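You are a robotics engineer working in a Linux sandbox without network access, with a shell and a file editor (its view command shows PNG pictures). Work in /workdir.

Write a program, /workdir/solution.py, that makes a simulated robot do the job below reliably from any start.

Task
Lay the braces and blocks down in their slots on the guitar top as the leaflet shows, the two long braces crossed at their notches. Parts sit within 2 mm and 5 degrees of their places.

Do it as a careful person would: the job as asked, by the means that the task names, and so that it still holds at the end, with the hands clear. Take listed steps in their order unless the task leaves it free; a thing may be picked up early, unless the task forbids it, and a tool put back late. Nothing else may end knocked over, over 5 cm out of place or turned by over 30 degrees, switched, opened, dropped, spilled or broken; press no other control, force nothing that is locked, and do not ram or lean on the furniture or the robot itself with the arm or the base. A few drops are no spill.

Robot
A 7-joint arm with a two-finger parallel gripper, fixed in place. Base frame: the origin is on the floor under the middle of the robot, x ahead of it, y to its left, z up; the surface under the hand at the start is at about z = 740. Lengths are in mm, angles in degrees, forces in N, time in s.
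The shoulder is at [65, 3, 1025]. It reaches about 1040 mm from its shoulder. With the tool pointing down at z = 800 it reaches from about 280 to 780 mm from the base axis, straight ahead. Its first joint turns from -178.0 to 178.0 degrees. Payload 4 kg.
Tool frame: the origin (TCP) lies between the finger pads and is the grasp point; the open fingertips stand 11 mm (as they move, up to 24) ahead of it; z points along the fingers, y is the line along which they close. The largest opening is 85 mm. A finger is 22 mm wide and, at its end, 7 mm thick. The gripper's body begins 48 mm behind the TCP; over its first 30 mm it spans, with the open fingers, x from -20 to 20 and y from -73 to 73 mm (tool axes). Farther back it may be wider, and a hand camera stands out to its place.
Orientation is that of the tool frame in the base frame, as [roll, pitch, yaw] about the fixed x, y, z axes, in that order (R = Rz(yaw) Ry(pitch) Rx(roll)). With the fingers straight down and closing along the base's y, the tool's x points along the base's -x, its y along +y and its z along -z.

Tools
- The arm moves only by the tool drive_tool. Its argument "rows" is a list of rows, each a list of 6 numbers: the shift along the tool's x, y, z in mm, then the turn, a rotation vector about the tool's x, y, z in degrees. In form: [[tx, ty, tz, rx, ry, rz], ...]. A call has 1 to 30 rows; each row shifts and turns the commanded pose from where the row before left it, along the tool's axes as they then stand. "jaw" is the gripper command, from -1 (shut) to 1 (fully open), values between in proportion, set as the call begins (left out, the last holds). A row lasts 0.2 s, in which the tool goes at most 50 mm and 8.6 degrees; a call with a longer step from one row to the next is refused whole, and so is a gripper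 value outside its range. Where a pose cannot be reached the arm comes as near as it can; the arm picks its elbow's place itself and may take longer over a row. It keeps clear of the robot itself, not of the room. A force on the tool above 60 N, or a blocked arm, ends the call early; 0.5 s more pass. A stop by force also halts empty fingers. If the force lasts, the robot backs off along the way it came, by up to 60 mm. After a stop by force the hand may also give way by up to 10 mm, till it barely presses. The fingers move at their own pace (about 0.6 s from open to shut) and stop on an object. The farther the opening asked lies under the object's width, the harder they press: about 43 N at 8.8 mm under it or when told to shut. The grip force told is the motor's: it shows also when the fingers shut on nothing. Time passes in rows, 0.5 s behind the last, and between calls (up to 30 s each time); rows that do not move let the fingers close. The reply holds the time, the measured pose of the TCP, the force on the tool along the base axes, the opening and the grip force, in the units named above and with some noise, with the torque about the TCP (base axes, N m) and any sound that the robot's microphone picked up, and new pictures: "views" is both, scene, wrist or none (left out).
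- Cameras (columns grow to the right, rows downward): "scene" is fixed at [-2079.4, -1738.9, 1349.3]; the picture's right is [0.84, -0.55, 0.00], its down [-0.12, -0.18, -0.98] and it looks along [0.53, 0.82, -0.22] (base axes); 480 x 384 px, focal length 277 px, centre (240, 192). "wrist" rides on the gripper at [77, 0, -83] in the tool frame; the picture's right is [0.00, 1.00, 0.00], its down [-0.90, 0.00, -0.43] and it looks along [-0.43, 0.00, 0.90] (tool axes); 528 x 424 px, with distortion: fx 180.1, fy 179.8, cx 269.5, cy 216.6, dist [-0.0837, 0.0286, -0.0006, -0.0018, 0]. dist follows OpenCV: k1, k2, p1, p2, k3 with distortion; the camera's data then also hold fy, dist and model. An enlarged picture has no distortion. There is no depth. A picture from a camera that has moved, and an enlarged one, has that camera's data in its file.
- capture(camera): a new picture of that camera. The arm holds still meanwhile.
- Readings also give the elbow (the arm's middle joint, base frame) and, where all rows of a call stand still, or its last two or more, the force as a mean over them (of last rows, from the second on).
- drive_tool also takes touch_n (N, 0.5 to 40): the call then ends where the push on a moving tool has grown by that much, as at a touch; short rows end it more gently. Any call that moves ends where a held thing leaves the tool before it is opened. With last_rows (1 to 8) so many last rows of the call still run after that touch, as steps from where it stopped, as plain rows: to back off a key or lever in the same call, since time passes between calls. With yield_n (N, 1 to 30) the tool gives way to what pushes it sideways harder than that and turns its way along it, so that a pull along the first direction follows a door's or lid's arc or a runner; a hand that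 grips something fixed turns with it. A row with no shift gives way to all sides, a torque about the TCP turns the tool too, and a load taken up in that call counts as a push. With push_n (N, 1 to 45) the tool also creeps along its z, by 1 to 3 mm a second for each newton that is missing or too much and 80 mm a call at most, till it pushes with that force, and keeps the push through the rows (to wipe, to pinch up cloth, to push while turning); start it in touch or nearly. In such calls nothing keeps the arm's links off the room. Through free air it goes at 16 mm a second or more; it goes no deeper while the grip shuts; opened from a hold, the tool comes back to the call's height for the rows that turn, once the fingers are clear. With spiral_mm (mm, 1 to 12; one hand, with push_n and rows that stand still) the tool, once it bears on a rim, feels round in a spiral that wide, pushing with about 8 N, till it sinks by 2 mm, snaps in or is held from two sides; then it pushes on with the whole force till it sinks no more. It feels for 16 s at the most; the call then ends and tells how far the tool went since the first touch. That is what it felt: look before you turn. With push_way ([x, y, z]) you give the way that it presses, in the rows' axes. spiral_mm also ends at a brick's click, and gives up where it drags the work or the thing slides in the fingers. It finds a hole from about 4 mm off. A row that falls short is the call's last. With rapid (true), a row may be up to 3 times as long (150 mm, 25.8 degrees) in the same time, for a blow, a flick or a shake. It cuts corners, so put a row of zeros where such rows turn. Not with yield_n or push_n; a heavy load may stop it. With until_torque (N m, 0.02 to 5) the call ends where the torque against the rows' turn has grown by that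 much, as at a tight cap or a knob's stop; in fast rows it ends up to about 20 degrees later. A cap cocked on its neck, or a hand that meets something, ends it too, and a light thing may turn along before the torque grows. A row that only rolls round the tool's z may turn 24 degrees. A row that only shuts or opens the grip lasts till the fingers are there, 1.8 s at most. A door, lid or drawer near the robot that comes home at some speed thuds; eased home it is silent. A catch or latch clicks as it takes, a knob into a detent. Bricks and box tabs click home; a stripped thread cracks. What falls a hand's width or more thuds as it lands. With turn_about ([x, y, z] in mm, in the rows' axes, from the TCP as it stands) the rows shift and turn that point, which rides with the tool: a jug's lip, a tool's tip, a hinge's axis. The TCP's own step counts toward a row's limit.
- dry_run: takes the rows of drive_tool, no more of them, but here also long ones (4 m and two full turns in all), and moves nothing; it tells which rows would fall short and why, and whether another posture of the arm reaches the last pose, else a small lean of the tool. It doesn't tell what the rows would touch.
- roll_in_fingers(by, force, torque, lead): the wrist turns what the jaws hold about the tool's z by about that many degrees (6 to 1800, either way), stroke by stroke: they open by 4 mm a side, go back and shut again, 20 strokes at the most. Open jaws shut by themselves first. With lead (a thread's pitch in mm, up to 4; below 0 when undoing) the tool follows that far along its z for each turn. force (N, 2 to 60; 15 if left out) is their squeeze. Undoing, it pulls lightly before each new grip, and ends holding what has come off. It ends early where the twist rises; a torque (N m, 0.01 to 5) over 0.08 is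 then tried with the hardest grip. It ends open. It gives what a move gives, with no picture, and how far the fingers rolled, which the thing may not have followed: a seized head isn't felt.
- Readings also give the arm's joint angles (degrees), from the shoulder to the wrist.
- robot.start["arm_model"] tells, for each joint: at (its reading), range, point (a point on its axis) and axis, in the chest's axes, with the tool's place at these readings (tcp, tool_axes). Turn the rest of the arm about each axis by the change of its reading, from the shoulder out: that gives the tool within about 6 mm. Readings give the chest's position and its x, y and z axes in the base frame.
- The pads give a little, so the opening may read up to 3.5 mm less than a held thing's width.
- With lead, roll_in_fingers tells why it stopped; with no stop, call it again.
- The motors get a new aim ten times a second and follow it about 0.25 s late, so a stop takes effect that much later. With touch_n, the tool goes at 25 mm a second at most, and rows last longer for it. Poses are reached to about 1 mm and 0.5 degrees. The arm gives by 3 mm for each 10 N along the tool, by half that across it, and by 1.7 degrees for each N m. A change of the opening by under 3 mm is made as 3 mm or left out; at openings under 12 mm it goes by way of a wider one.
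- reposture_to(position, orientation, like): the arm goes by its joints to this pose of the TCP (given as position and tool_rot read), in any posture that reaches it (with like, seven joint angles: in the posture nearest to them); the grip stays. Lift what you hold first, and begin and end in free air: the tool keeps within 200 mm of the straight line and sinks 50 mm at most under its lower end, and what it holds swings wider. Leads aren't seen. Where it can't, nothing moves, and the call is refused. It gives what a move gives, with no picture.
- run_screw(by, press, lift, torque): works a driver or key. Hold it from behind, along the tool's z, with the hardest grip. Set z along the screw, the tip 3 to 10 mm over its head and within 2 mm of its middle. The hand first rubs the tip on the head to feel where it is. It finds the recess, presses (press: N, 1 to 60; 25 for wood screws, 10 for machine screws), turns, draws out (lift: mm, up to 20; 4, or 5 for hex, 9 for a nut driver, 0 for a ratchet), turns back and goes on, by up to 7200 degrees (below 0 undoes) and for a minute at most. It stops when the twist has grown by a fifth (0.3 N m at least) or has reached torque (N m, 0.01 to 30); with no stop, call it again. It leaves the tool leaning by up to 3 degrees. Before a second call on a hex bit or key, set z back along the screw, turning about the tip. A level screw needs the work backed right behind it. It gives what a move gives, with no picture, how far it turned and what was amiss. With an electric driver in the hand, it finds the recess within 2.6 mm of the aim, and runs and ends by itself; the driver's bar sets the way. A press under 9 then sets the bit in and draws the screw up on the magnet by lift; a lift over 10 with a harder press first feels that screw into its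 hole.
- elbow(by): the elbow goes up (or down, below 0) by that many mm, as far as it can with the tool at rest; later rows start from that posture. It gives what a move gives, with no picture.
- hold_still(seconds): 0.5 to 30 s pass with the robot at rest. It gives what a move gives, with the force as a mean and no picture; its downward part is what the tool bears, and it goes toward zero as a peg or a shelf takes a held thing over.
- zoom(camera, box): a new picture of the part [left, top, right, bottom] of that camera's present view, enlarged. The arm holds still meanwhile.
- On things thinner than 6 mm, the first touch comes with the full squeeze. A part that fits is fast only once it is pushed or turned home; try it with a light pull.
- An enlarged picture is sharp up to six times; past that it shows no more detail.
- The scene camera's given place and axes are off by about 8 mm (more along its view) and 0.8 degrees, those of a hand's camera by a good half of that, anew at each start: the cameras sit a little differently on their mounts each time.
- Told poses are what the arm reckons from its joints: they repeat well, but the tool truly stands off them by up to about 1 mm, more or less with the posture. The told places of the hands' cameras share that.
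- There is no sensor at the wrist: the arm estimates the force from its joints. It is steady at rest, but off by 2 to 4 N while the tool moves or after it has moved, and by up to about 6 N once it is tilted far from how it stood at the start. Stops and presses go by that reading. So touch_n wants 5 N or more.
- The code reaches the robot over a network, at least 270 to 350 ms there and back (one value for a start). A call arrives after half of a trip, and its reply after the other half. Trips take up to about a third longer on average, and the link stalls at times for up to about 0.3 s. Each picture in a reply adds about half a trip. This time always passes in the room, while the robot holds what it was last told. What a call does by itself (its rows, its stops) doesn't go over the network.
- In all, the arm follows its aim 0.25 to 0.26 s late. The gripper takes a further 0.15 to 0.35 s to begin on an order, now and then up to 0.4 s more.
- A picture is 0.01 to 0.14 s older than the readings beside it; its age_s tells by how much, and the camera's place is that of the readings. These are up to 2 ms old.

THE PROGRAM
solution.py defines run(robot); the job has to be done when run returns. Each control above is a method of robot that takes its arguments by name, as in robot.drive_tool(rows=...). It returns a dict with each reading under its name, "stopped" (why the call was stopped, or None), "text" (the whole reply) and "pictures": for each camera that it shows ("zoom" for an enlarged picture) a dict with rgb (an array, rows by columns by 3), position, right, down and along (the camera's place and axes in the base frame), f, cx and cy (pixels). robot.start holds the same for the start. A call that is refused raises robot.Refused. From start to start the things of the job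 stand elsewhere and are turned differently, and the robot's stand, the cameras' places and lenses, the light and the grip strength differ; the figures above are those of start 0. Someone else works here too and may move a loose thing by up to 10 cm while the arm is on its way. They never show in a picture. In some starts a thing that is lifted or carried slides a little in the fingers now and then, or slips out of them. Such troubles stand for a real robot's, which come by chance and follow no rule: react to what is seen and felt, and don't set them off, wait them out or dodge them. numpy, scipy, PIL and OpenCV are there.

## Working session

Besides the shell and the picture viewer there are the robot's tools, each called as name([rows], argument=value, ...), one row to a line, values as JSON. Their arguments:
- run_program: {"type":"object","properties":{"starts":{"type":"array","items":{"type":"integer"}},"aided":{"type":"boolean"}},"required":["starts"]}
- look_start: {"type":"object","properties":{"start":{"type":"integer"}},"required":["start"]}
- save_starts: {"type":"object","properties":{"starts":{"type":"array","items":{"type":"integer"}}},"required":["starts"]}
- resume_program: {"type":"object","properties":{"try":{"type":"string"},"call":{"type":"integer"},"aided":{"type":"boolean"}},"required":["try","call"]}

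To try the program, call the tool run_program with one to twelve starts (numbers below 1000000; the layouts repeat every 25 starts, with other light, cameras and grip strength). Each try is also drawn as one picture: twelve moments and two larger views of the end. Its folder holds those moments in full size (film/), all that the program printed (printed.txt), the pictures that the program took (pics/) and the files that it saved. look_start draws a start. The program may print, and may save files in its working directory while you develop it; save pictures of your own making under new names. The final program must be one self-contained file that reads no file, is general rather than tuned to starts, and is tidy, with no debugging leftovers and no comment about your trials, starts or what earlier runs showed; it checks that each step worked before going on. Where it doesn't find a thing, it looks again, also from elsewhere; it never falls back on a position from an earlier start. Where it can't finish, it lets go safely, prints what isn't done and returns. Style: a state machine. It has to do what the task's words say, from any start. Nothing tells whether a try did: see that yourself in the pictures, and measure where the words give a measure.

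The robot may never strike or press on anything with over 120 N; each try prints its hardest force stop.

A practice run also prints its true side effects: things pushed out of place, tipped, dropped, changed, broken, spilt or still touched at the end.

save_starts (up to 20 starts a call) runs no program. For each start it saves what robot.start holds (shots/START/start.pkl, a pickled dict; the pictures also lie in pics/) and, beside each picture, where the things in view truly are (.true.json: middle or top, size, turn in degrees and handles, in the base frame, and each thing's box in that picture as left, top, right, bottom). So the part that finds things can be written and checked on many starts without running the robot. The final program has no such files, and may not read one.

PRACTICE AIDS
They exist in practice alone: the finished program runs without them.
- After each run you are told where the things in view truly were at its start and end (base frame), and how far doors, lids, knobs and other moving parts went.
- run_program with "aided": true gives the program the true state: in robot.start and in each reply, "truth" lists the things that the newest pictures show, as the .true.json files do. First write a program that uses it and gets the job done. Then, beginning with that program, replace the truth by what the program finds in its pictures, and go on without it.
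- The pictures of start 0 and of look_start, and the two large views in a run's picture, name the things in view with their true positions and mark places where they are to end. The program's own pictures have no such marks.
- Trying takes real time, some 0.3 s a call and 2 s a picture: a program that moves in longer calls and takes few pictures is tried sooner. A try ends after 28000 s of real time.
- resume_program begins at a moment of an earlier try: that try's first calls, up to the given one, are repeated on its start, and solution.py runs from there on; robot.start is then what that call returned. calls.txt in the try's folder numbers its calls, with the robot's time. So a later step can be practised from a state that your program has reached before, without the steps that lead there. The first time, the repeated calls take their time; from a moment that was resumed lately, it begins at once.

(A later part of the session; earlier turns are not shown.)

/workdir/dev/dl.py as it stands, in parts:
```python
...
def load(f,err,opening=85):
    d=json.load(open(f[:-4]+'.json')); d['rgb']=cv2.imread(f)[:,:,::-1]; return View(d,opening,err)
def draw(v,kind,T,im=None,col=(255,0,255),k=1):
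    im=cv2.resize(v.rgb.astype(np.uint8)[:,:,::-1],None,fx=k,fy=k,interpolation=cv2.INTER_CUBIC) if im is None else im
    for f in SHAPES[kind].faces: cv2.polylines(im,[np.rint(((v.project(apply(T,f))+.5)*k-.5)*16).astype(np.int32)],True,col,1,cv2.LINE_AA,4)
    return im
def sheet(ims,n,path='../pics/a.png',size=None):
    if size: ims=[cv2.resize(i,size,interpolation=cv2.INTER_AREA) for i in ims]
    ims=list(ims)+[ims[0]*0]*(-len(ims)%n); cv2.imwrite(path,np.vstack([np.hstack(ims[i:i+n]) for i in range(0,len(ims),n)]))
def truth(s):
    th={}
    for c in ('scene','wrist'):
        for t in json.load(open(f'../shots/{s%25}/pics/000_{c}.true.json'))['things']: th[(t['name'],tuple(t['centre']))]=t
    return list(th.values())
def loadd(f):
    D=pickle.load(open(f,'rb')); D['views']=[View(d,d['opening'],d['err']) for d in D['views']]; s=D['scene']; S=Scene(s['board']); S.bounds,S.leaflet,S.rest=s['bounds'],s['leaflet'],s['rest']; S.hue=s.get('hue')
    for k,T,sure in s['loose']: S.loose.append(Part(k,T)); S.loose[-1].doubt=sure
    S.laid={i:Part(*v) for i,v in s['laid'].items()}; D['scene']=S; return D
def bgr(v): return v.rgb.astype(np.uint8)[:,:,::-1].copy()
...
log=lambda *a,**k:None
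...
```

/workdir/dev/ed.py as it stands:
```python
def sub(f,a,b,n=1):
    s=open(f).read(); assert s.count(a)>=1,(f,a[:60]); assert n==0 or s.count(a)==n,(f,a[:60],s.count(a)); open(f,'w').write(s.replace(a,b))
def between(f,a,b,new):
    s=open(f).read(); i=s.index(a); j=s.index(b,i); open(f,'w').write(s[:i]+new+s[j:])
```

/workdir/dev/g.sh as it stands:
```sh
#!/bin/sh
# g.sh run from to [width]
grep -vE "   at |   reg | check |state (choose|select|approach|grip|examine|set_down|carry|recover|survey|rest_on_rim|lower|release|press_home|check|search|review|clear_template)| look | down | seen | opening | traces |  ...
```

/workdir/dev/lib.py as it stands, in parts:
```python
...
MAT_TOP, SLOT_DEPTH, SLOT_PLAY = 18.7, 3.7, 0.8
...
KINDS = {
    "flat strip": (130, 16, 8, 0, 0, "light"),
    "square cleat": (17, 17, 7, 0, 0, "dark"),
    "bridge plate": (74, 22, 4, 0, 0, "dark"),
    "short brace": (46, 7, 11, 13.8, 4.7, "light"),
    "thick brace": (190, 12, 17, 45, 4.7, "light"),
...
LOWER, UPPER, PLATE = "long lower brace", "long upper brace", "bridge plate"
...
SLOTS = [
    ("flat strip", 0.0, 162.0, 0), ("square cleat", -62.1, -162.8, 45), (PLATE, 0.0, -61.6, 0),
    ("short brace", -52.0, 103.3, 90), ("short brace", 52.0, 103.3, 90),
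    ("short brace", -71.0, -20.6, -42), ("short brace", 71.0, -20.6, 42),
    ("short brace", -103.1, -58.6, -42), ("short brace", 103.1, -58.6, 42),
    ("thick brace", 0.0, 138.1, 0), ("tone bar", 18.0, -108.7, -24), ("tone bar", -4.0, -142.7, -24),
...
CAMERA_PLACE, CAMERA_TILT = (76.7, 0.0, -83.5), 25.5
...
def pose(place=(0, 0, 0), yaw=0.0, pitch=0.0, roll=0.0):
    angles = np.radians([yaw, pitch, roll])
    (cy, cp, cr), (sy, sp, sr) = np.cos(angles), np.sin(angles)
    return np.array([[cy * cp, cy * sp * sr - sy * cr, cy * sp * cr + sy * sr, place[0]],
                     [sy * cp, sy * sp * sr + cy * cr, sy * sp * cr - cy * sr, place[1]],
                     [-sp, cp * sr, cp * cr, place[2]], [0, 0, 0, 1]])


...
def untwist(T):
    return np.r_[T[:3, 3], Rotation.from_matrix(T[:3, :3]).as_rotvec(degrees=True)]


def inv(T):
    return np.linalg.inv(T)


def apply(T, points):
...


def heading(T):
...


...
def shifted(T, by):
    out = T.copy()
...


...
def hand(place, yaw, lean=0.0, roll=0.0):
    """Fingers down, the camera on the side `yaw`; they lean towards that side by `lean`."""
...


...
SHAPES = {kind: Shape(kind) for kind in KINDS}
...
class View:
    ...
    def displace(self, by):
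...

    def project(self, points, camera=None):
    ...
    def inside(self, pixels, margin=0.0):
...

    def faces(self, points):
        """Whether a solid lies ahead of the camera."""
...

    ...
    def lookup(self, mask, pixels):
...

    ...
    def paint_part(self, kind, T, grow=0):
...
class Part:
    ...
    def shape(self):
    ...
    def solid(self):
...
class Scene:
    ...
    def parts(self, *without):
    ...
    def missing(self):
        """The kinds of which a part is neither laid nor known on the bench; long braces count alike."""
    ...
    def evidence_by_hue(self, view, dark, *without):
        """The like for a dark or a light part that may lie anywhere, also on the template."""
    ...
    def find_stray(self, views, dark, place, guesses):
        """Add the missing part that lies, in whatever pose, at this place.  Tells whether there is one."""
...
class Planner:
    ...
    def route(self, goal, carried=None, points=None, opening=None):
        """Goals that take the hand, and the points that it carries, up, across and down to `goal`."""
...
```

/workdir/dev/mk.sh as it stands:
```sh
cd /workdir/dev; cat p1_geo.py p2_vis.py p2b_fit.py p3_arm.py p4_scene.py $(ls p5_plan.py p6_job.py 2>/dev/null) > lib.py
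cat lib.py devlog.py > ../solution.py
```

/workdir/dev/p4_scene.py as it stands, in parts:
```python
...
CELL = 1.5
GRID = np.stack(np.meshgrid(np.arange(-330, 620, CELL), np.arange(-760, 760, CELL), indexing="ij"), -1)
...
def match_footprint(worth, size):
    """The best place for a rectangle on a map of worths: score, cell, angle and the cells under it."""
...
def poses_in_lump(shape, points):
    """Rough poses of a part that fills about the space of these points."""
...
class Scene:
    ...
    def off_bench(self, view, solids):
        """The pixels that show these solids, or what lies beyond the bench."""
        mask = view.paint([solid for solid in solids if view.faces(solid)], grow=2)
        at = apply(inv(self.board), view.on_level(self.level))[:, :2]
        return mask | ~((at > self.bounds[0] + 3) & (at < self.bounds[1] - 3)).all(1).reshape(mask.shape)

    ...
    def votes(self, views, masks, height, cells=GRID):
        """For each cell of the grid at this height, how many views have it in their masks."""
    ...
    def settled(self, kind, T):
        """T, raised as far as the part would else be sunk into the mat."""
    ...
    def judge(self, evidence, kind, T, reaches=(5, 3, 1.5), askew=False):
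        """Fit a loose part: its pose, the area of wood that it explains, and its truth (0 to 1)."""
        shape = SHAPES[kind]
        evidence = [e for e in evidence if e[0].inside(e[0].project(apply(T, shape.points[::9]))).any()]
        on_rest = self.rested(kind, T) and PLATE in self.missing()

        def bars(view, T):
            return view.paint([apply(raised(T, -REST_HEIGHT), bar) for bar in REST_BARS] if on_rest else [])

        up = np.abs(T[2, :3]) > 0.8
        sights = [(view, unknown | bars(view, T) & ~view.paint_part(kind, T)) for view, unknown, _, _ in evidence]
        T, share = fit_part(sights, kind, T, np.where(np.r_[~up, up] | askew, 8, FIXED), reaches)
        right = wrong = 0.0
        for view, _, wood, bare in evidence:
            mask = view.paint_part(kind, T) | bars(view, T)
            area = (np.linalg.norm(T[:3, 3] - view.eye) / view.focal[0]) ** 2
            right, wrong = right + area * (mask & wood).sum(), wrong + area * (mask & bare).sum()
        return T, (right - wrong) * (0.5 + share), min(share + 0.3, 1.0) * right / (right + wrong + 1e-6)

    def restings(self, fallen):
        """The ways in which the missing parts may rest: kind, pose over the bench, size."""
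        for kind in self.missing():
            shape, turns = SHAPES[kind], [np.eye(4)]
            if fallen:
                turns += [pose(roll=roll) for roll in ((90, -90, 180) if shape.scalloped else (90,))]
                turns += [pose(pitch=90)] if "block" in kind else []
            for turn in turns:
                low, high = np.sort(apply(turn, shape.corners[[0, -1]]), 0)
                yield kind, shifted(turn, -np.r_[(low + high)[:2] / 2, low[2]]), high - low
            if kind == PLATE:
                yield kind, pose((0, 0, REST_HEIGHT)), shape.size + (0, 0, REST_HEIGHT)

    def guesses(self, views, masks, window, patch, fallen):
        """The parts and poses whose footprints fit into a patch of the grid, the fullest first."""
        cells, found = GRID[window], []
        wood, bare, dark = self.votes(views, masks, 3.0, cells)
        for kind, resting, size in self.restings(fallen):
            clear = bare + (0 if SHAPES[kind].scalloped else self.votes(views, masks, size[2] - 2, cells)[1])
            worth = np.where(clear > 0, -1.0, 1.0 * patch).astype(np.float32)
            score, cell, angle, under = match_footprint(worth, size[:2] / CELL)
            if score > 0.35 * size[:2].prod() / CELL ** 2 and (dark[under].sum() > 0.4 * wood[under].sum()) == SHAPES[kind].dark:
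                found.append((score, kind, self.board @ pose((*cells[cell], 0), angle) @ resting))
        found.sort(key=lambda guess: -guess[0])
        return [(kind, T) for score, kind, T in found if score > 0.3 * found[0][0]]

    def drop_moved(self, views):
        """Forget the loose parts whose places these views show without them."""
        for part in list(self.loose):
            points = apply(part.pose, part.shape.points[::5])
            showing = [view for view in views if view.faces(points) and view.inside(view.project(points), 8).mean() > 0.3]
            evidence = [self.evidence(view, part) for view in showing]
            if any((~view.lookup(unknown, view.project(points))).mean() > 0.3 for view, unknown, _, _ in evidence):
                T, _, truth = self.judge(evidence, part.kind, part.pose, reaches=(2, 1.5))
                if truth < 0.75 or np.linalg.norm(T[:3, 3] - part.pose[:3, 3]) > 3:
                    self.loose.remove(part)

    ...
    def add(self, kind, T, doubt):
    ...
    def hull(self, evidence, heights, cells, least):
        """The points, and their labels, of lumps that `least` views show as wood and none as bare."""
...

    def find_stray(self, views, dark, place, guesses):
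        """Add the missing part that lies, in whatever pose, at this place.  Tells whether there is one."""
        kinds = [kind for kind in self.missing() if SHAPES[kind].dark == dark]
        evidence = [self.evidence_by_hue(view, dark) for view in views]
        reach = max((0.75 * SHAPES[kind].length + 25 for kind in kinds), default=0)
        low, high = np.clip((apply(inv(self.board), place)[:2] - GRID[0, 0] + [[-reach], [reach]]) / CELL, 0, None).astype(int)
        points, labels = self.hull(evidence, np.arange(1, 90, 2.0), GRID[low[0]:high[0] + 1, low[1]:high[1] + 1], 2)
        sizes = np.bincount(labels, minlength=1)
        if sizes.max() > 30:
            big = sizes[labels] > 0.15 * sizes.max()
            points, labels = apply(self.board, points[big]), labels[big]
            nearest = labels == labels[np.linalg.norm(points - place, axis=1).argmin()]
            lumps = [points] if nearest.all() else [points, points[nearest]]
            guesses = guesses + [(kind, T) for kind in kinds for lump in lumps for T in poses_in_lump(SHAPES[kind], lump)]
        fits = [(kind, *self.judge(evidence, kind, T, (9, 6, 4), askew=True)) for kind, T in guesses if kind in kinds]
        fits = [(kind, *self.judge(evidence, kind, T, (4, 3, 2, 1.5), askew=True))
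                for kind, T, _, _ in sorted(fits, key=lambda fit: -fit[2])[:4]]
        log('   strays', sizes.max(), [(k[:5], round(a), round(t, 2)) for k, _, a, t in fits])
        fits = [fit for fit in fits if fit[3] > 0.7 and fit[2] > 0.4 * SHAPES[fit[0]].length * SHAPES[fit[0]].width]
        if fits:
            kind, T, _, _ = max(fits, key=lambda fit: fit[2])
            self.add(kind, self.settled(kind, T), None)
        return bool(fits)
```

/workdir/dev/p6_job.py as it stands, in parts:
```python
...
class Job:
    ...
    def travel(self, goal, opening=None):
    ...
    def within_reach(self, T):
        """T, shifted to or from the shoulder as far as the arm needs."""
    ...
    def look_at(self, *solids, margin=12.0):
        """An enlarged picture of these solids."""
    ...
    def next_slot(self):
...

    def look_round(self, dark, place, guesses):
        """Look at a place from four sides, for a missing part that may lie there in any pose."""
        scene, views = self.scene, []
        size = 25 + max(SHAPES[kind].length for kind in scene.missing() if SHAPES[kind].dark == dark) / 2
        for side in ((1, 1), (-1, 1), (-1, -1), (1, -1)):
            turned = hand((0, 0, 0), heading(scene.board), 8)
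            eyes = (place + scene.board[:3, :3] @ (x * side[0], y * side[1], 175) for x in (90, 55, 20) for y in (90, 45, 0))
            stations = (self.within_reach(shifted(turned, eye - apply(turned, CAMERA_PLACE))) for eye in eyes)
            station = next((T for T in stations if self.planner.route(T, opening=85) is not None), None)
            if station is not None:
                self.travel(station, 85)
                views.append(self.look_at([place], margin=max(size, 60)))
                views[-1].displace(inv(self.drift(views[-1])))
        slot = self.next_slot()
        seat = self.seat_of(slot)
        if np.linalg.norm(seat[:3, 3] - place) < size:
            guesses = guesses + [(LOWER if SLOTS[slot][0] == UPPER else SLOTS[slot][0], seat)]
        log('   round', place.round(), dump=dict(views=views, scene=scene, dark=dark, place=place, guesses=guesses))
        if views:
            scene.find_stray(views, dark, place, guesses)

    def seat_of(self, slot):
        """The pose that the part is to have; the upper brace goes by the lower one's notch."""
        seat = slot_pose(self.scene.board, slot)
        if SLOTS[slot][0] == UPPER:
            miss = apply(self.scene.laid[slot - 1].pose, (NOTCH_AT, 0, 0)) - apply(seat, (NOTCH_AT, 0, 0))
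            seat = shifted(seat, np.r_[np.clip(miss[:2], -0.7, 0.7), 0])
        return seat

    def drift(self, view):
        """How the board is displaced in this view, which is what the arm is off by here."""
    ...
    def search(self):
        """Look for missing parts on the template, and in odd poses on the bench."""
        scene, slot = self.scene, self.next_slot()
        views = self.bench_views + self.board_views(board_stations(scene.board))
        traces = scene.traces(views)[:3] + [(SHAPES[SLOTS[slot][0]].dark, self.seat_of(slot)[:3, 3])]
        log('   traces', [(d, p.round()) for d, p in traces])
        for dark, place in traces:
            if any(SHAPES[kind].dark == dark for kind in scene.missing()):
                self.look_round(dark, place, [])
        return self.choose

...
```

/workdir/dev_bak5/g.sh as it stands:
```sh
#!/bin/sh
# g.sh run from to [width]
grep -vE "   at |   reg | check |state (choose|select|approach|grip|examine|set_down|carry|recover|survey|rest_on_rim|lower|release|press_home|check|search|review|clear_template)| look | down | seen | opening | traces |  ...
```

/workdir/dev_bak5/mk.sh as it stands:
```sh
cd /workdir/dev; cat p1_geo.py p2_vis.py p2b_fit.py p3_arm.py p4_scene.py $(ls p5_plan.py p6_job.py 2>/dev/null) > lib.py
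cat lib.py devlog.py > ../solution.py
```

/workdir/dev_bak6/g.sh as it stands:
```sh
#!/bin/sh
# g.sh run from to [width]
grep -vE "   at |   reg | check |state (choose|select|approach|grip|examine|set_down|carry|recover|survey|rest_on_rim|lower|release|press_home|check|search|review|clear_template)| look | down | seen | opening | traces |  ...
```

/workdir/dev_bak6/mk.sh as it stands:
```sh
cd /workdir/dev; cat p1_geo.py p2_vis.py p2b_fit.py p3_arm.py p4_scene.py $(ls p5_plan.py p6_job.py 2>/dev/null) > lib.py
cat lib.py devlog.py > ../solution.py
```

View /workdir/pics/a.png

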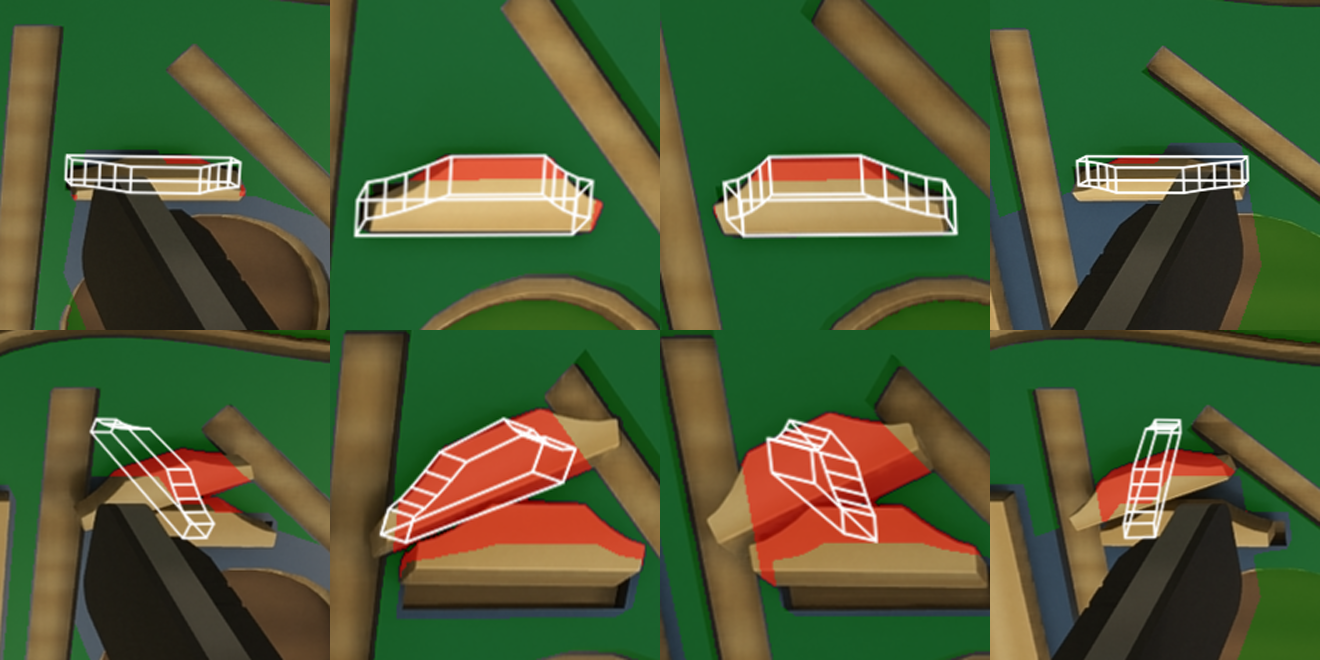

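```bash
cd /workdir/dev; sh mk.sh; cat > t62.py <<'E'
from dl import *
import sys,time,lib
from multiprocessing import Pool
lib.log=lambda *a,**k:None
def one(f):
    D=loadd(f); S=D['scene']; P=D['place']
    if not D['truth'] or S.hue is None: return None
    known=[p.middle for p in S.parts()]
    free=[t for t in D['truth'] if t['name'] in KINDS and min([np.linalg.norm(np.array(t['centre'])-m) for m in known]+[99])>5]
    near=[t for t in free if np.linalg.norm(np.array(t['centre'])-P)<KINDS[t['name']][0]/2+15 and SHAPES[t['name']].dark==D['dark']]
    k=len(S.loose); t0=time.time(); S.find_stray(D['views'],D['dark'],P,D['guesses']); dt=time.time()-t0
    out=f[8:-4]+' '+str([(t['name'][:6],t.get('tilt')) for t in near])
    if len(S.loose)==k: return ('MISS' if near else 'none'),out,dt
    p=S.loose[k]; c=[t for t in free if KINDS[t['name']][:3]==KINDS[p.kind][:3]]
    if not c: return 'FALSE',out+p.kind,dt
    t=min(c,key=lambda t:np.linalg.norm(np.array(t['centre'])-p.middle)); e=np.linalg.norm(np.array(t['centre'])-p.middle)
    tilt=np.degrees(np.arccos(np.clip(p.pose[2,2],-1,1))); et=abs(tilt-t['tilt']) if p.shape.scalloped else min(abs(tilt-t['tilt']),abs(180-tilt-t['tilt']))
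    return ('ok' if e<3.5 and et<20 else 'OFF'),out+f' e={e:.1f} tilt {tilt:.0f}',dt
if __name__=='__main__':
    F=[]
    for f in sorted(glob.glob('../runs/0[3-9][0-9]_start*/log.txt')):
        if 'start16' in f: continue
        for l in open(f):
            if ' round ' in l and '#' in l: F.append(f[:-7]+'d%03d.pkl'%int(l.split('#')[1].split()[0]))
    if len(sys.argv)>1: F=[f for f in F if any(a in f for a in sys.argv[1:])]
    F=[f for f in F if 'guesses' in pickle.load(open(f,'rb'))]
    with Pool(2) as p: R=[r for r in p.map(one,F,1) if r]
    print(collections.Counter(r[0] for r in R),'time',np.mean([r[2] for r in R]).round(1),max(r[2] for r in R))
    for r in R:
        if r[0] not in('ok','none'): print(r[0],r[1])
E
export OMP_NUM_THREADS=1 OPENBLAS_NUM_THREADS=1; time python3 t62.py
```

```text
Counter({'ok': 80, 'none': 20, 'MISS': 15, 'OFF': 14}) time 0.8 1.942941427230835
MISS 030_start18/d074 [('long u', 31)]
OFF 047_start0/d056 [('long u', 4)] e=39.7 tilt 69
MISS 047_start17/d065 [('short ', 0)]
MISS 047_start17/d071 [('short ', 0)]
OFF 047_start17/d072 [] e=847.0 tilt 23
MISS 047_start17/d076 [('short ', 0)]
OFF 047_start17/d077 [] e=959.4 tilt 43
OFF 047_start4/d006 [('thick ', 90)] e=4.0 tilt 32
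OFF 049_start11/d060 [('long u', 90)] e=84.3 tilt 151
OFF 049_start11/d065 [('long u', 90)] e=84.2 tilt 151
OFF 049_start11/d070 [('long u', 90)] e=84.0 tilt 151
OFF 049_start11/d075 [('long u', 90)] e=84.4 tilt 151
OFF 049_start11/d080 [('long u', 90)] e=84.0 tilt 151
OFF 049_start11/d085 [('long u', 90)] e=84.0 tilt 151
OFF 049_start11/d090 [('long u', 90)] e=84.2 tilt 152
OFF 049_start11/d095 [('long u', 90)] e=84.1 tilt 151
OFF 049_start11/d100 [('long u', 90)] e=84.0 tilt 151
OFF 049_start11/d105 [('long u', 90)] e=81.7 tilt 150
MISS 049_start11/d110 [('long u', 90)]
MISS 049_start12/d036 [('short ', 61)]
MISS 049_start12/d038 [('short ', 61)]
MISS 049_start12/d041 [('short ', 61)]
MISS 049_start12/d044 [('short ', 61)]
MISS 049_start12/d047 [('short ', 61)]
MISS 049_start12/d050 [('short ', 61)]
MISS 049_start12/d076 [('short ', 90), ('short ', 90)]
MISS 049_start12/d082 [('short ', 90), ('short ', 90)]
MISS 049_start12/d088 [('short ', 90), ('short ', 90)]
MISS 049_start12/d111 [('short ', 90), ('short ', 90)]
real	0m52.869s
user	1m41.961s
sys	0m0.888s
```

```bash
cd /workdir/dev; cat > t63.py <<'E'
from dl import *
import sys
ims=[]
for a in sys.argv[1:]:
    D=loadd(f'../runs/{a}.pkl'); S=D['scene']; P=D['place']; print(a,S.missing(),P.round(),len(D['views']))
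    k=len(S.loose); S.find_stray(D['views'],D['dark'],P,D['guesses']); new=S.loose[k:]; del S.loose[k:]
    for v in (D['views']*4)[:4]:
        _,unk,wood,bare=S.evidence_by_hue(v,D['dark']); im=bgr(v); im[wood]=im[wood]*0.6+(0,0,100)
        for p in new: draw(v,p.kind,p.pose,im,(255,255,255))
        for p in S.loose:
            if v.faces(p.solid()): draw(v,p.kind,p.pose,im,(255,255,0))
        ims.append(im)
sheet(ims,4,size=(350,280))
E
python3 t63.py 047_start0/d056 047_start17/d065 047_start17/d072 047_start4/d006 049_start11/d060
```

```text
047_start0/d056 ['long lower brace'] [ 386. -265.  765.] 4
   strays 9347 [('long ', 18552, np.float64(0.91)), ('long ', 18090, np.float64(0.91)), ('long ', 15961, np.float64(0.93)), ('long ', 15037, np.float64(0.84))]
047_start17/d065 ['tone bar'] [ 394. -334.  747.] 4
   strays 1076 [('tone ', -568, np.float64(0.24)), ('tone ', -586, np.float64(0.22)), ('tone ', -973, np.float64(0.2)), ('tone ', -906, np.float64(0.22))]
047_start17/d072 ['tone bar'] [253. -54. 747.] 3
   strays 130 [('tone ', 1241, np.float64(0.98)), ('tone ', 1191, np.float64(1.0)), ('tone ', 1170, np.float64(1.0)), ('tone ', 1214, np.float64(1.0))]
047_start4/d006 ['thick brace'] [556. 260. 762.] 4
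   strays 5893 [('thick', 11518, np.float64(0.98)), ('thick', 11490, np.float64(0.98)), ('thick', 10978, np.float64(1.0)), ('thick', 11490, np.float64(0.98))]
049_start11/d060 ['short brace'] [496. 215. 748.] 4
   strays 7555 [('short', 3506, np.float64(0.6)), ('short', 3284, np.float64(0.74)), ('short', 3247, np.float64(0.72)), ('short', 3428, np.float64(0.63))]
```

View /workdir/pics/a.png

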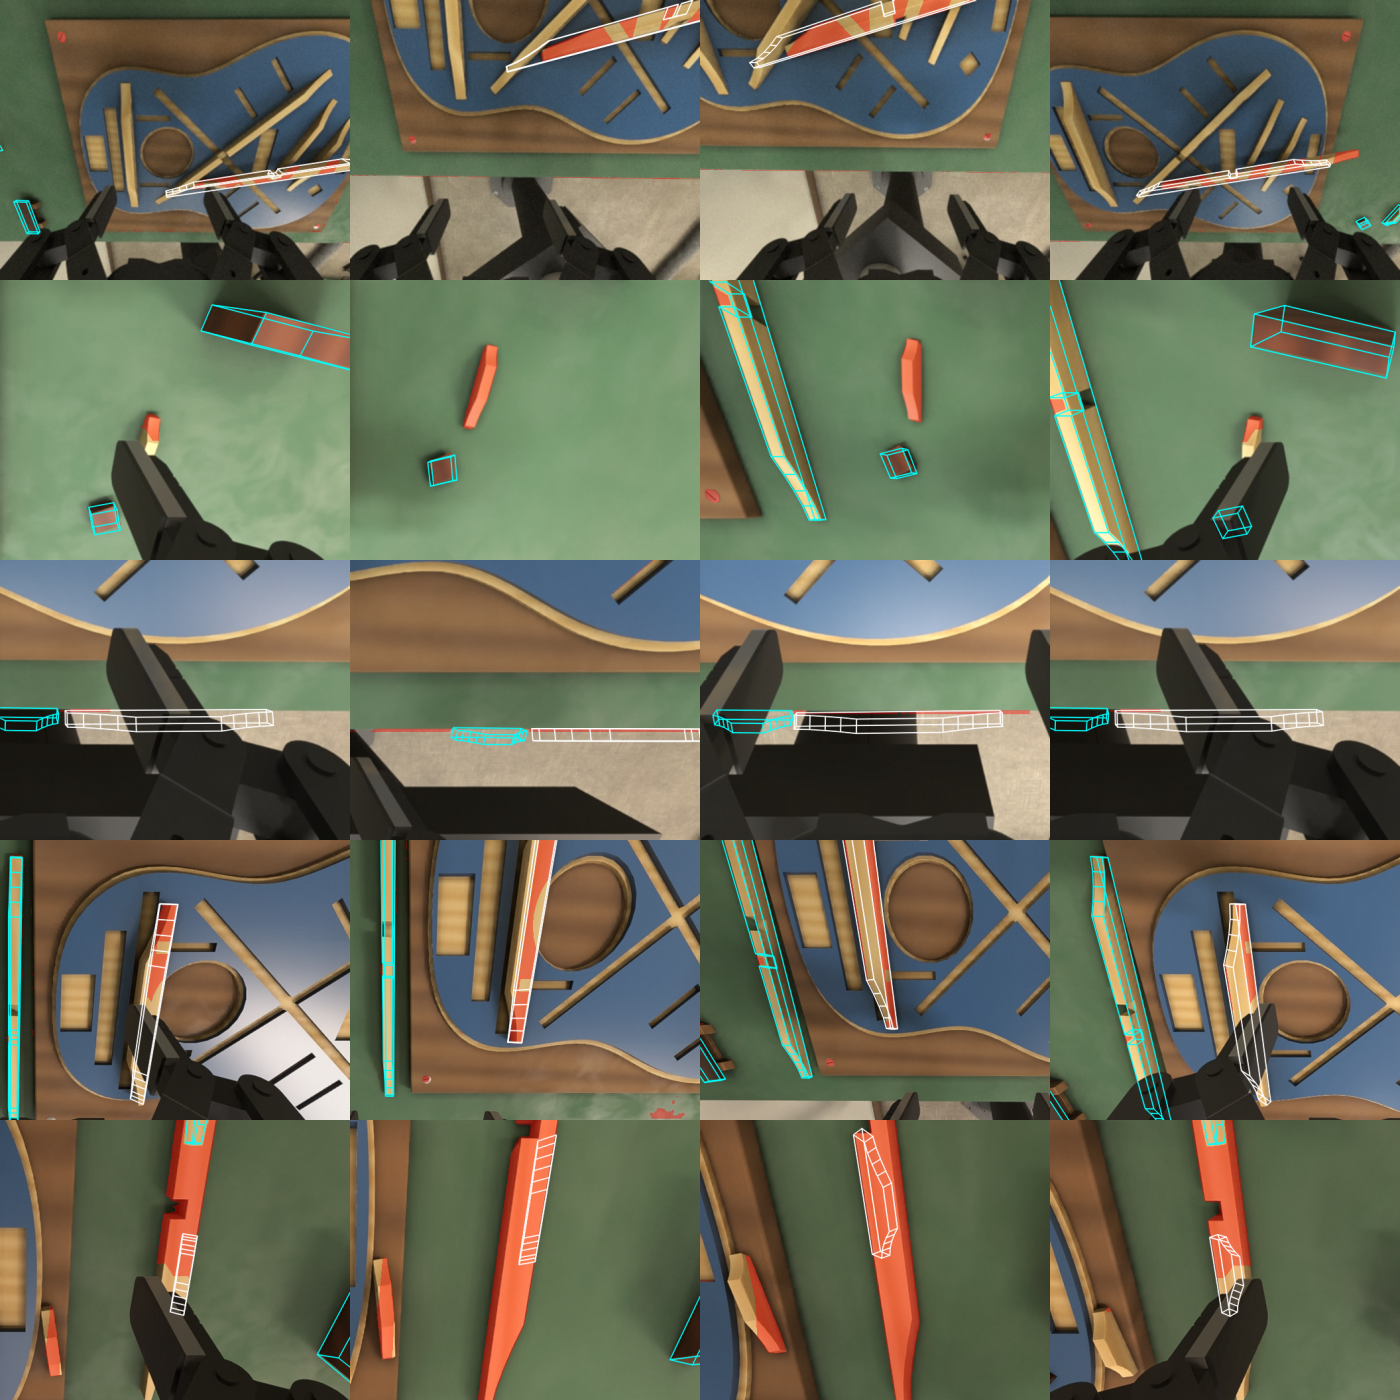

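```bash
cd /workdir/dev; ./h.sh 049_start11 200 900 | sed 's/ ih #[0-9]* \[[^]]*\]\( -\?[0-9]* tilt [01]\)\?//g' | cut -c1-260
```

```text
 round #12 strays 1054 [squar, 2447, 0.93, squa
219 clear square cleat [-62. -164. 17. -10. 13. 43] [30. 18. 0. 0] look 1.0 #13 grip 0.0 round #14 strays 1063 [squar, 2458, 0.94, squa
250 clear square cleat [-62. -164. 17. -10. 13. 42] [30. 18. 0. 0] look 1.0 #15 grip 0.0 round #16 strays 1065 [squar, 2331, 0.93, squa
286 clear square cleat [-63. -161. 16. 18. 9. 44] [29. 17. 0. 0] |home 0.1 ok |review ok ok |make_room |push look 0.99 #19 0.2
354 examined [bridge plate, [0, 0, 1], [-5, 2, -0]] #20
354 SLOT 2 bridge plate cost 3.2 [34, 22, 0, 0] lay [-180. -0. 0] look 0.98 #21 grip 22.1 |lower 3.0 |home 0.2 ok
386 SLOT 3 short brace cost 0.3 [19, 7, 0, 0] lay [180. 0. 0] look 1.0 #25 grip 6.8
402 TROUBLE stopped in row 12: the held thing left the tool |survey
434 found 13 [short -1.00] #27
444 examined [short brace, [-0.09, -0.27, 0.96], [-9, -9, 7]] #28
444 SLOT 3 short brace cost 0.4 [19, 7, 0, 0] lay [0. -0. -0] look 1.0 #29 grip 6.8 |rim -0.2 |lower 0.1 |home 0.2 ok
482 SLOT 4 short brace cost 0.5 [19, 7, 0, 0] lay [0. 0. 0] look 1.0 #33 grip 6.8 |rim -0.1 |lower 0.1 |home -0.1 ok
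519 SLOT 5 short brace cost 0.5 [19, 7, 0, 0] lay [-0. 0. -0] look 1.0 #37 grip 6.8 |rim -0.2 |lower 0.2 |home 0.1 ok
556 SLOT 6 short brace cost 0.4 [19, 7, 0, 0] lay [0. -0. -0] look 1.0 #41 grip 6.8 |rim -0.1 |lower -0.1 |home 0.2 ok
593 SLOT 7 short brace cost 5.0 [19, 7, 18, 0] lay [-180. 18. -0] look 0.99 #45 grip 7.3 |rim 0.1 |lower 0.1 |home 0.1 ok |stand_up look 0.68 #49 grip 9.1 |set_down 4.7
659 examined [] #50 |survey
684 found 8 [tone b 1.00, short 0.00] #51
695 examined [tone bar, [-0. , 0.99, 0.17], [2, 4, 1], short brace, [0.02, 0.23, 0.97], [-39, -39, 5]] #52 |stand_up look 1.0 #53 grip 5.2 |set_down
710 TROUBLE stopped in row 4: the held thing left the tool |survey
741 found 8 [tone b 0.00, short 0.00] #54
752 examined [tone bar, [0.05, -1. , -0.01], [23, 24, 3], short brace, [0, -1, -0], [-37, -38, -1]] #55 |stand_up look 0.52 #56 |survey
782 found 8 [short 1.00] #57
792 examined [tone bar, [0, 1, 0], [-25, -32, -1]] #58 |search round #60 strays 7555 [short, 3506, 0.6, short |stand_up look 0.59 #61 |survey
860 found 8 [short 0.00] #62
870 examined [] #63 |search
```

```bash
cd /workdir/dev; cat > t64.py <<'E'
from dl import *
import sys
ims=[]; np.set_printoptions(suppress=True,precision=0,linewidth=200)
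for a in sys.argv[2:]:
    n,*vs=a.split(':'); D=loadd(f'../runs/{sys.argv[1]}/d{int(n):03d}.pkl'); S=D['scene']; print(a,'missing',S.missing())
    for i,v in enumerate(D['views']):
        if vs and str(i) not in vs: continue
        im=bgr(v)
        for p in S.loose:
            if v.faces(p.solid()): draw(v,p.kind,p.pose,im,(255,255,0) if p.doubt!='stance' else (255,0,255))
        cv2.putText(im,f'{n}:{i}',(4,18),0,0.6,(255,255,255),2); ims.append(im)
    for t in D['truth'] or []:
        d=min([np.linalg.norm(p.middle-t['centre']) for p in S.parts()])
        if d>4 and t['name'] in KINDS: print('   unexplained',t['name'],t['centre'],t['yaw'],t.get('tilt'),'board',apply(inv(S.board),t['centre']))
sheet(ims,3,size=(466,374))
E
python3 t64.py 049_start11 1:5:4 25 27:5:4 28 49 50:0
```

```text
1:5:4 missing []
   unexplained long upper brace [509.0, 230.0, 748.0] 47.0 0 board [  19. -280.    9.]
   unexplained tone bar [494.0, 16.0, 747.0] -160.0 0 board [-143. -420.    8.]
25 missing []
   unexplained long upper brace [509.0, 230.0, 748.0] 47.0 0 board [  19. -280.    9.]
   unexplained tone bar [494.0, 16.0, 747.0] -160.0 0 board [-143. -420.    8.]
27:5:4 missing []
   unexplained long upper brace [509.0, 230.0, 748.0] 47.0 0 board [  19. -280.    9.]
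   unexplained tone bar [494.0, 16.0, 747.0] -160.0 0 board [-143. -420.    8.]
   unexplained short brace [419.0, 234.0, 757.0] 53.0 0 board [ -41. -214.   18.]
28 missing []
   unexplained long upper brace [509.0, 230.0, 748.0] 47.0 0 board [  19. -280.    9.]
   unexplained tone bar [494.0, 16.0, 747.0] -160.0 0 board [-143. -420.    8.]
   unexplained short brace [419.0, 234.0, 757.0] 53.0 0 board [ -41. -214.   18.]
49 missing []
   unexplained long upper brace [509.0, 230.0, 748.0] 47.0 0 board [  19. -280.    9.]
   unexplained tone bar [494.0, 16.0, 747.0] -160.0 0 board [-143. -420.    8.]
   unexplained short brace [419.0, 234.0, 757.0] 53.0 0 board [ -41. -214.   18.]
50:0 missing ['short brace']
   unexplained long upper brace [529.0, 264.0, 748.0] 45.0 0 board [  57. -270.    9.]
   unexplained tone bar [494.0, 16.0, 747.0] -160.0 0 board [-143. -420.    8.]
   unexplained short brace [419.0, 234.0, 757.0] 53.0 0 board [ -41. -214.   18.]
```

View /workdir/pics/a.png

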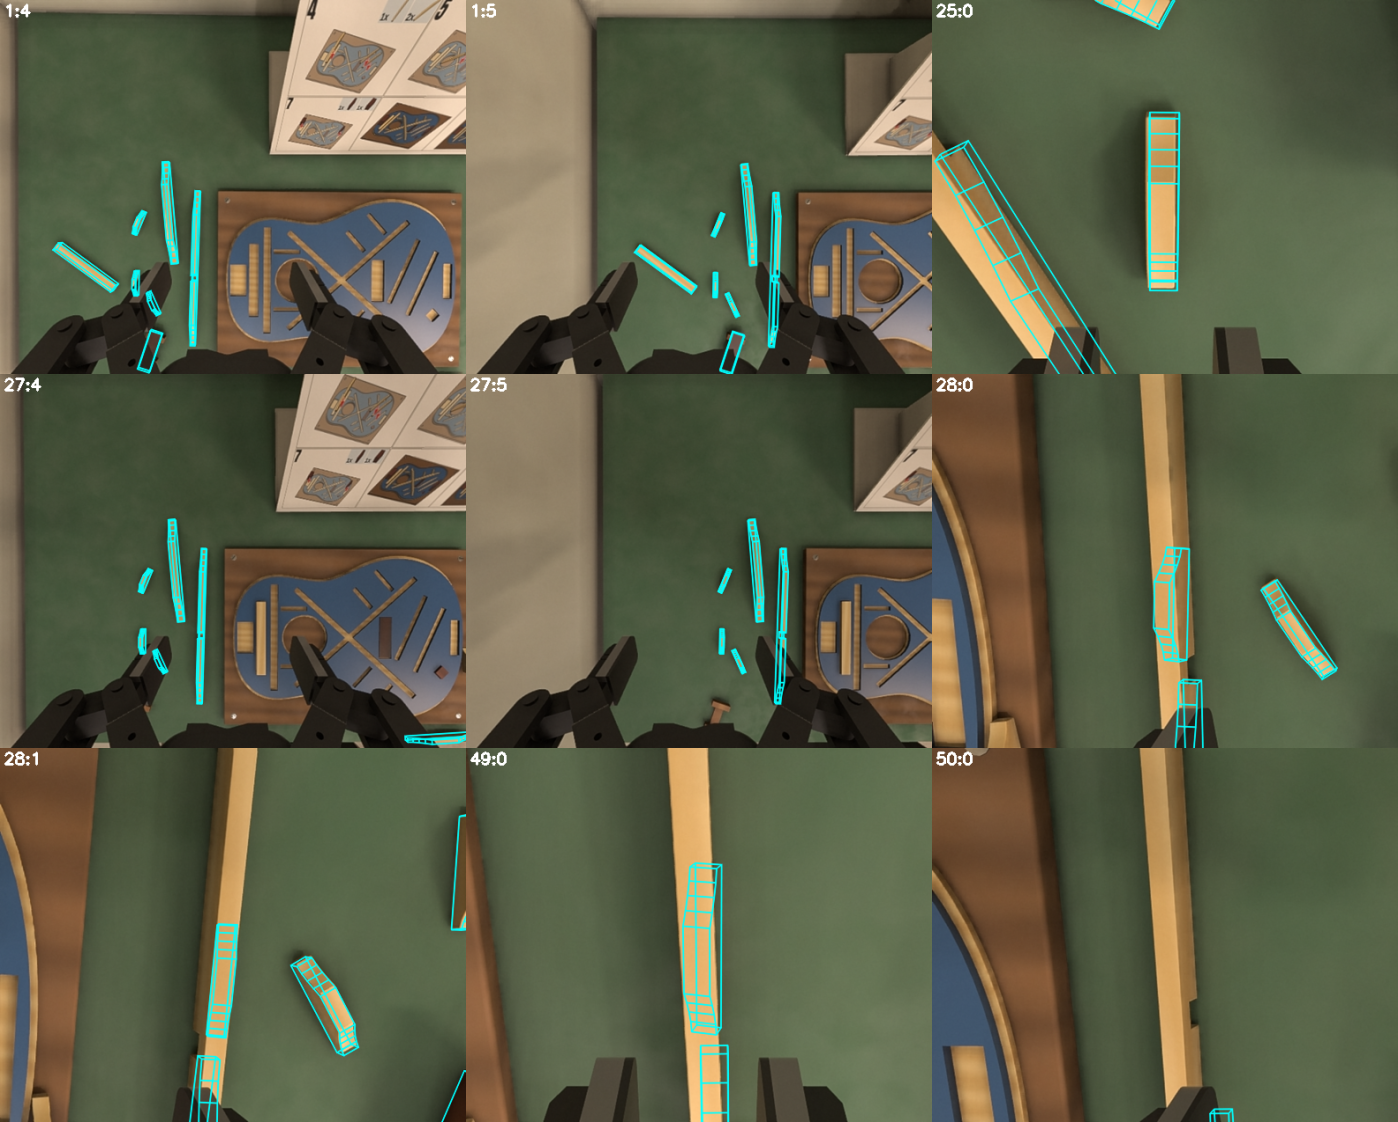

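```bash
cd /workdir/dev; python3 t64.py 049_start11 1:0:1:2:3; python3 - <<'E'
from dl import *
np.set_printoptions(suppress=True,precision=1,linewidth=200)
D=loadd('../runs/049_start11/d001.pkl'); S=D['scene']
for p in S.loose: print(p.kind,untwist(inv(S.board)@p.pose).round())
print(S.bounds)
for t in truth(11): print(t['name'],apply(inv(S.board),t['centre']).round()) if t['name'] in('tone bar','long upper brace','long lower brace') else 0
E
```

```text
1:0:1:2:3 missing []
   unexplained long upper brace [509.0, 230.0, 748.0] 47.0 0 board [  19. -280.    9.]
   unexplained tone bar [494.0, 16.0, 747.0] -160.0 0 board [-143. -420.    8.]
long lower brace [ 18. 270.   0.   0.   0. 178.]
long lower brace [-219. -385.   -0.    0.    0.  155.]
tone bar [-193. -181.   -0.    0.   -0.   93.]
short brace [-10. 380.   0.   0.   0.  -1.]
short brace [-48. 348.   0.   0.  -0.  24.]
short brace [  24. -329.    0.    0.    0.   36.]
short brace [ -36. -322.    0.    0.    0.  154.]
thick brace [122. 317.   0.  -0.   0.   5.]
flat strip [ 20. 472.  -0.  -0.   0.  54.]
neck block [ 201. -454.   -0.    0.   -0.   92.]
short brace [  83. -379.    0.   -0.    0.    9.]
short brace [103. 375.  -0.  -0.  -0. 158.]
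tail block [ -33. -400.   -0.    0.   -0.  169.]
bridge plate [-131.  350.   10.   -0.    0.  162.]
square cleat [-112. -327.    0.   -0.    0.  148.]
tone bar [ -64. -283.    0.    0.    0.    1.]
[[-202.5 -595. ]
 [ 490.5  600.5]]
long lower brace [ 20. 269.   9.]
long upper brace [  19. -280.    9.]
tone bar [-191. -181.    8.]
tone bar [-143. -420.    8.]
```

View /workdir/pics/a.png

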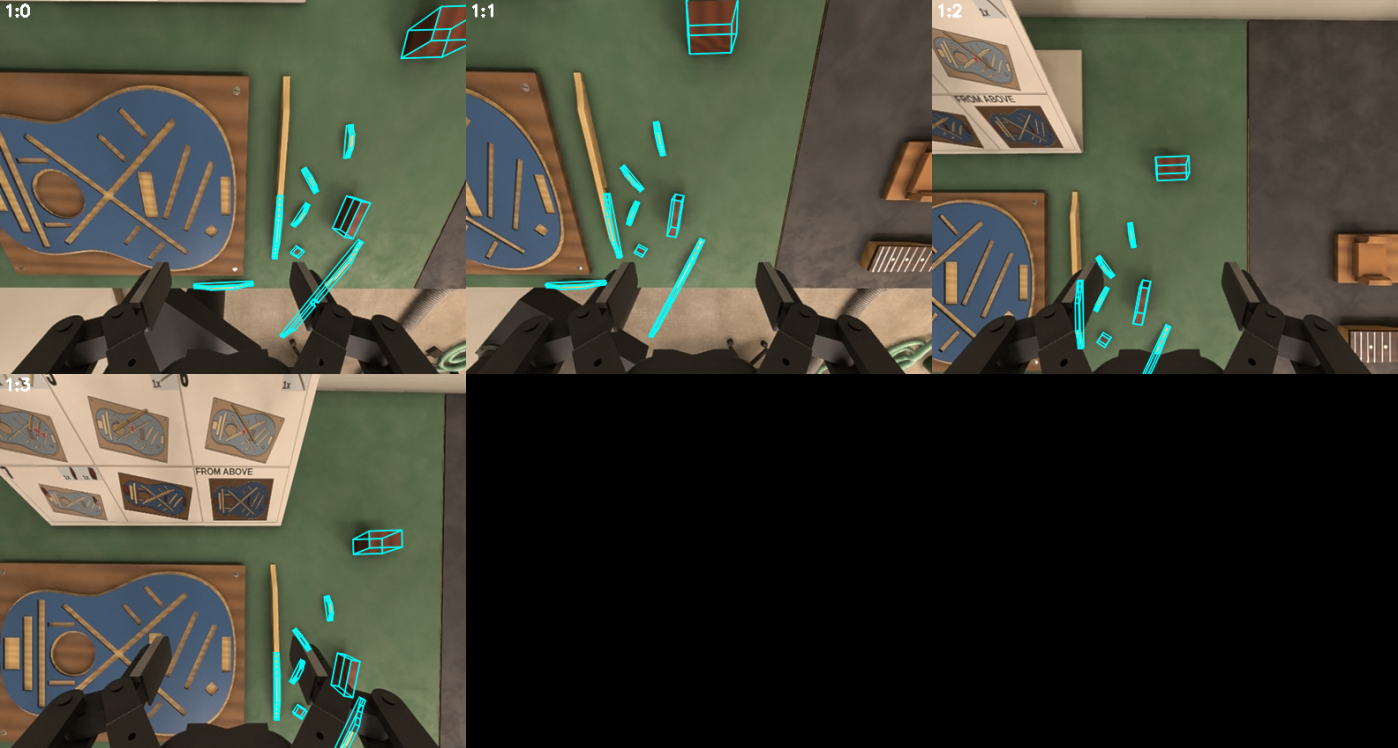

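```bash
cd /workdir/dev; python3 - <<'E'
from ed import *
f='p4_scene.py'
sub(f,"(at > self.bounds[0] + 3) & (at < self.bounds[1] - 3)","(at > self.bounds[0] + 5) & (at < self.bounds[1] - 3)")
between(f,'''        right = wrong = 0.0
        for view, _, wood, bare in evidence:''','    def restings(self','''        right = wrong = 0.0
        points = apply(T, (shape.points[::3] - (0, 0, shape.height / 2)) * 0.8 + (0, 0, shape.height / 2))
        seen = np.zeros(len(points), bool)
        for view, _, wood, bare in evidence:
            mask = view.paint_part(kind, T) | bars(view, T)
            area = (np.linalg.norm(T[:3, 3] - view.eye) / view.focal[0]) ** 2
            right, wrong = right + area * (mask & wood).sum(), wrong + area * (mask & bare).sum()
            seen |= view.inside(view.project(points)) & view.lookup(wood, view.project(points))
        borne = (apply(inv(self.board), points)[:, :2] > self.bounds[0] + 4).all(1).mean() > 0.6
        worth = (right - wrong) * (0.5 + share) * (0.6 + 0.4 * seen.mean())
        return T, worth * borne, min(share + 0.3, 1.0) * right / (right + wrong + 1e-6) * borne

''')
between(f,'    def guesses(self','    def drop_moved','''    def guesses(self, views, masks, window, patch, fallen, floor=0.0):
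        """The parts and poses whose footprints fit into a patch of the grid at this height, the fullest first."""
        cells, found = GRID[window], []
        wood, bare, dark = self.votes(views, masks, floor + 3.0, cells)
        for kind, resting, size in self.restings(fallen):
            clear = bare + (0 if SHAPES[kind].scalloped else self.votes(views, masks, floor + size[2] - 2, cells)[1])
            worth = np.where(clear > 0, -1.0, 1.0 * patch).astype(np.float32)
            score, cell, angle, under = match_footprint(worth, size[:2] / CELL)
            is_dark = dark[under].sum() > 0.4 * wood[under].sum()
            if score > 0.35 * size[:2].prod() / CELL ** 2 and is_dark == SHAPES[kind].dark:
                found.append((score, kind, self.board @ pose((*cells[cell], floor), angle) @ resting))
        found.sort(key=lambda guess: -guess[0])
        return [(kind, T) for score, kind, T in found if score > 0.3 * found[0][0]]

''')
between(f,'    def find_stray(self','        fits = [(kind, *self.judge(evidence, kind, T, (9, 6, 4)','''    def stray_guesses(self, evidence, dark, place, kinds):
        """Rough poses for parts of these kinds, from the lumps of wood round a place and from their footprints."""
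        reach = max(0.75 * SHAPES[kind].length + 25 for kind in kinds)
        middle = apply(inv(self.board), place)[:2] - GRID[0, 0]
        low, high = np.clip((middle + [[-reach], [reach]]) / CELL, 0, None).astype(int)
        window, views = np.s_[low[0]:high[0] + 1, low[1]:high[1] + 1], [e[0] for e in evidence]
        masks = [(wood, bare, wood & dark) for _, _, wood, bare in evidence]
        patch = self.votes(views, masks, MAT_TOP + 3, GRID[window])[0] > 0
        guesses = self.guesses(views, masks, window, patch, True, MAT_TOP)
        points, labels = self.hull(evidence, np.arange(1, 90, 2.0), GRID[window], 2)
        sizes = np.bincount(labels, minlength=1)
        if sizes.max() > 30:
            big = sizes[labels] > 0.15 * sizes.max()
            points, labels = apply(self.board, points[big]), labels[big]
            nearest = labels == labels[np.linalg.norm(points - place, axis=1).argmin()]
            lumps = [points] if nearest.all() else [points, points[nearest]]
            guesses += [(kind, T) for kind in kinds for lump in lumps for T in poses_in_lump(SHAPES[kind], lump)]
        return guesses

    def find_stray(self, views, dark, place, guesses, least=0.7):
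        """Add the missing part that lies, in whatever pose, at this place, if it fits that well at `least`."""
        kinds = [kind for kind in self.missing() if SHAPES[kind].dark == dark]
        evidence = [self.evidence_by_hue(view, dark) for view in views]
        guesses = guesses + self.stray_guesses(evidence, dark, place, kinds)
''')
s=open(f).read(); i=s.index("        log('   strays'")
s=s[:i]+'''        log('   strays', [(k[:5], round(a), round(float(t), 2)) for k, _, a, t in fits])
        fits = [fit for fit in fits if fit[3] > least and fit[2] > 0.3 * SHAPES[fit[0]].size[:2].prod()]
        if fits:
            kind, T, _, _ = max(fits, key=lambda fit: fit[2])
            aside = np.linalg.norm((T[:3, 3] - place)[:2]) > 30
            self.add(kind, self.settled(kind, T), "stance" if aside else None)
'''
open(f,'w').write(s)
sub(f,"for kind, T, _, _ in sorted(fits, key=lambda fit: -fit[2])[:4]]","for kind, T, _, _ in sorted(fits, key=lambda fit: -fit[2])[:6]]")
f='p6_job.py'
between(f,'    def look_round(self','    def seat_of(self','''    def look_from(self, eyes, yaw, *solids, margin):
        """A list of one picture, set right by the slots' rims, from the first of these places that is free; or none."""
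        turned = hand((0, 0, 0), yaw, 8)
        for eye in eyes:
            station = self.within_reach(shifted(turned, eye - apply(turned, CAMERA_PLACE)))
            if self.planner.route(station, opening=12) is not None:
                self.travel(station, 12)
                view = self.look_at(*solids, margin=margin)
                view.displace(inv(self.drift(view)))
                return [view]
        return []

    def look_round(self, dark, place, guesses, least=0.7):
        """Look at a place from four sides, for a missing part that may lie there in any pose."""
        scene, views, slot = self.scene, [], self.next_slot()
        size = 25 + max(SHAPES[kind].length for kind in scene.missing() if SHAPES[kind].dark == dark) / 2
        for ahead, left in ((1, 1), (-1, 1), (-1, -1), (1, -1)):
            eyes = [place + scene.board[:3, :3] @ (x * ahead, y * left, 160 + size / 4)
                    for x in (80, 50, 20) for y in (90, 45, 0)]
            views += self.look_from(eyes, heading(scene.board), [place], margin=max(size, 60))
        kind, seat = SLOTS[slot][0], self.seat_of(slot)
        if np.linalg.norm(seat[:3, 3] - place) < size:
            tipped = [seat @ pose((0, 0, 3), roll=roll) for roll in (50, -50)]
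            guesses = guesses + [(LOWER if kind == UPPER else kind, T) for T in [seat] + tipped]
        log('   round', place.round(), dump=dict(views=views, scene=scene, dark=dark, place=place, guesses=guesses))
        if views:
            scene.find_stray(views, dark, place, guesses, least)

''')
sub(f,"self.look_round(dark, place, [])","self.look_round(dark, place, [], 0.7 if self.searches < 4 else 0.5)")
E
sh mk.sh; export OMP_NUM_THREADS=1 OPENBLAS_NUM_THREADS=1; time python3 t62.py
```

```text
Counter({'ok': 85, 'none': 22, 'OFF': 12, 'MISS': 10}) time 1.7 7.576204538345337
OFF 047_start0/d006 [('thick ', 90)] e=4.4 tilt 154
MISS 047_start17/d065 [('short ', 0)]
MISS 047_start17/d071 [('short ', 0)]
MISS 047_start17/d076 [('short ', 0)]
OFF 047_start4/d006 [('thick ', 90)] e=4.0 tilt 32
OFF 049_start11/d060 [('long u', 90)] e=84.3 tilt 151
OFF 049_start11/d065 [('long u', 90)] e=84.2 tilt 151
OFF 049_start11/d070 [('long u', 90)] e=84.0 tilt 151
OFF 049_start11/d075 [('long u', 90)] e=84.4 tilt 151
OFF 049_start11/d080 [('long u', 90)] e=84.0 tilt 151
OFF 049_start11/d085 [('long u', 90)] e=84.0 tilt 151
OFF 049_start11/d090 [('long u', 90)] e=84.2 tilt 152
OFF 049_start11/d095 [('long u', 90)] e=84.1 tilt 151
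OFF 049_start11/d100 [('long u', 90)] e=84.0 tilt 151
OFF 049_start11/d105 [('long u', 90)] e=84.3 tilt 151
MISS 049_start11/d110 [('long u', 90)]
MISS 049_start12/d036 [('short ', 61)]
MISS 049_start12/d038 [('short ', 61)]
MISS 049_start12/d041 [('short ', 61)]
MISS 049_start12/d044 [('short ', 61)]
MISS 049_start12/d047 [('short ', 61)]
MISS 049_start12/d050 [('short ', 61)]
real	1m52.891s
user	3m40.024s
sys	0m0.867s
```

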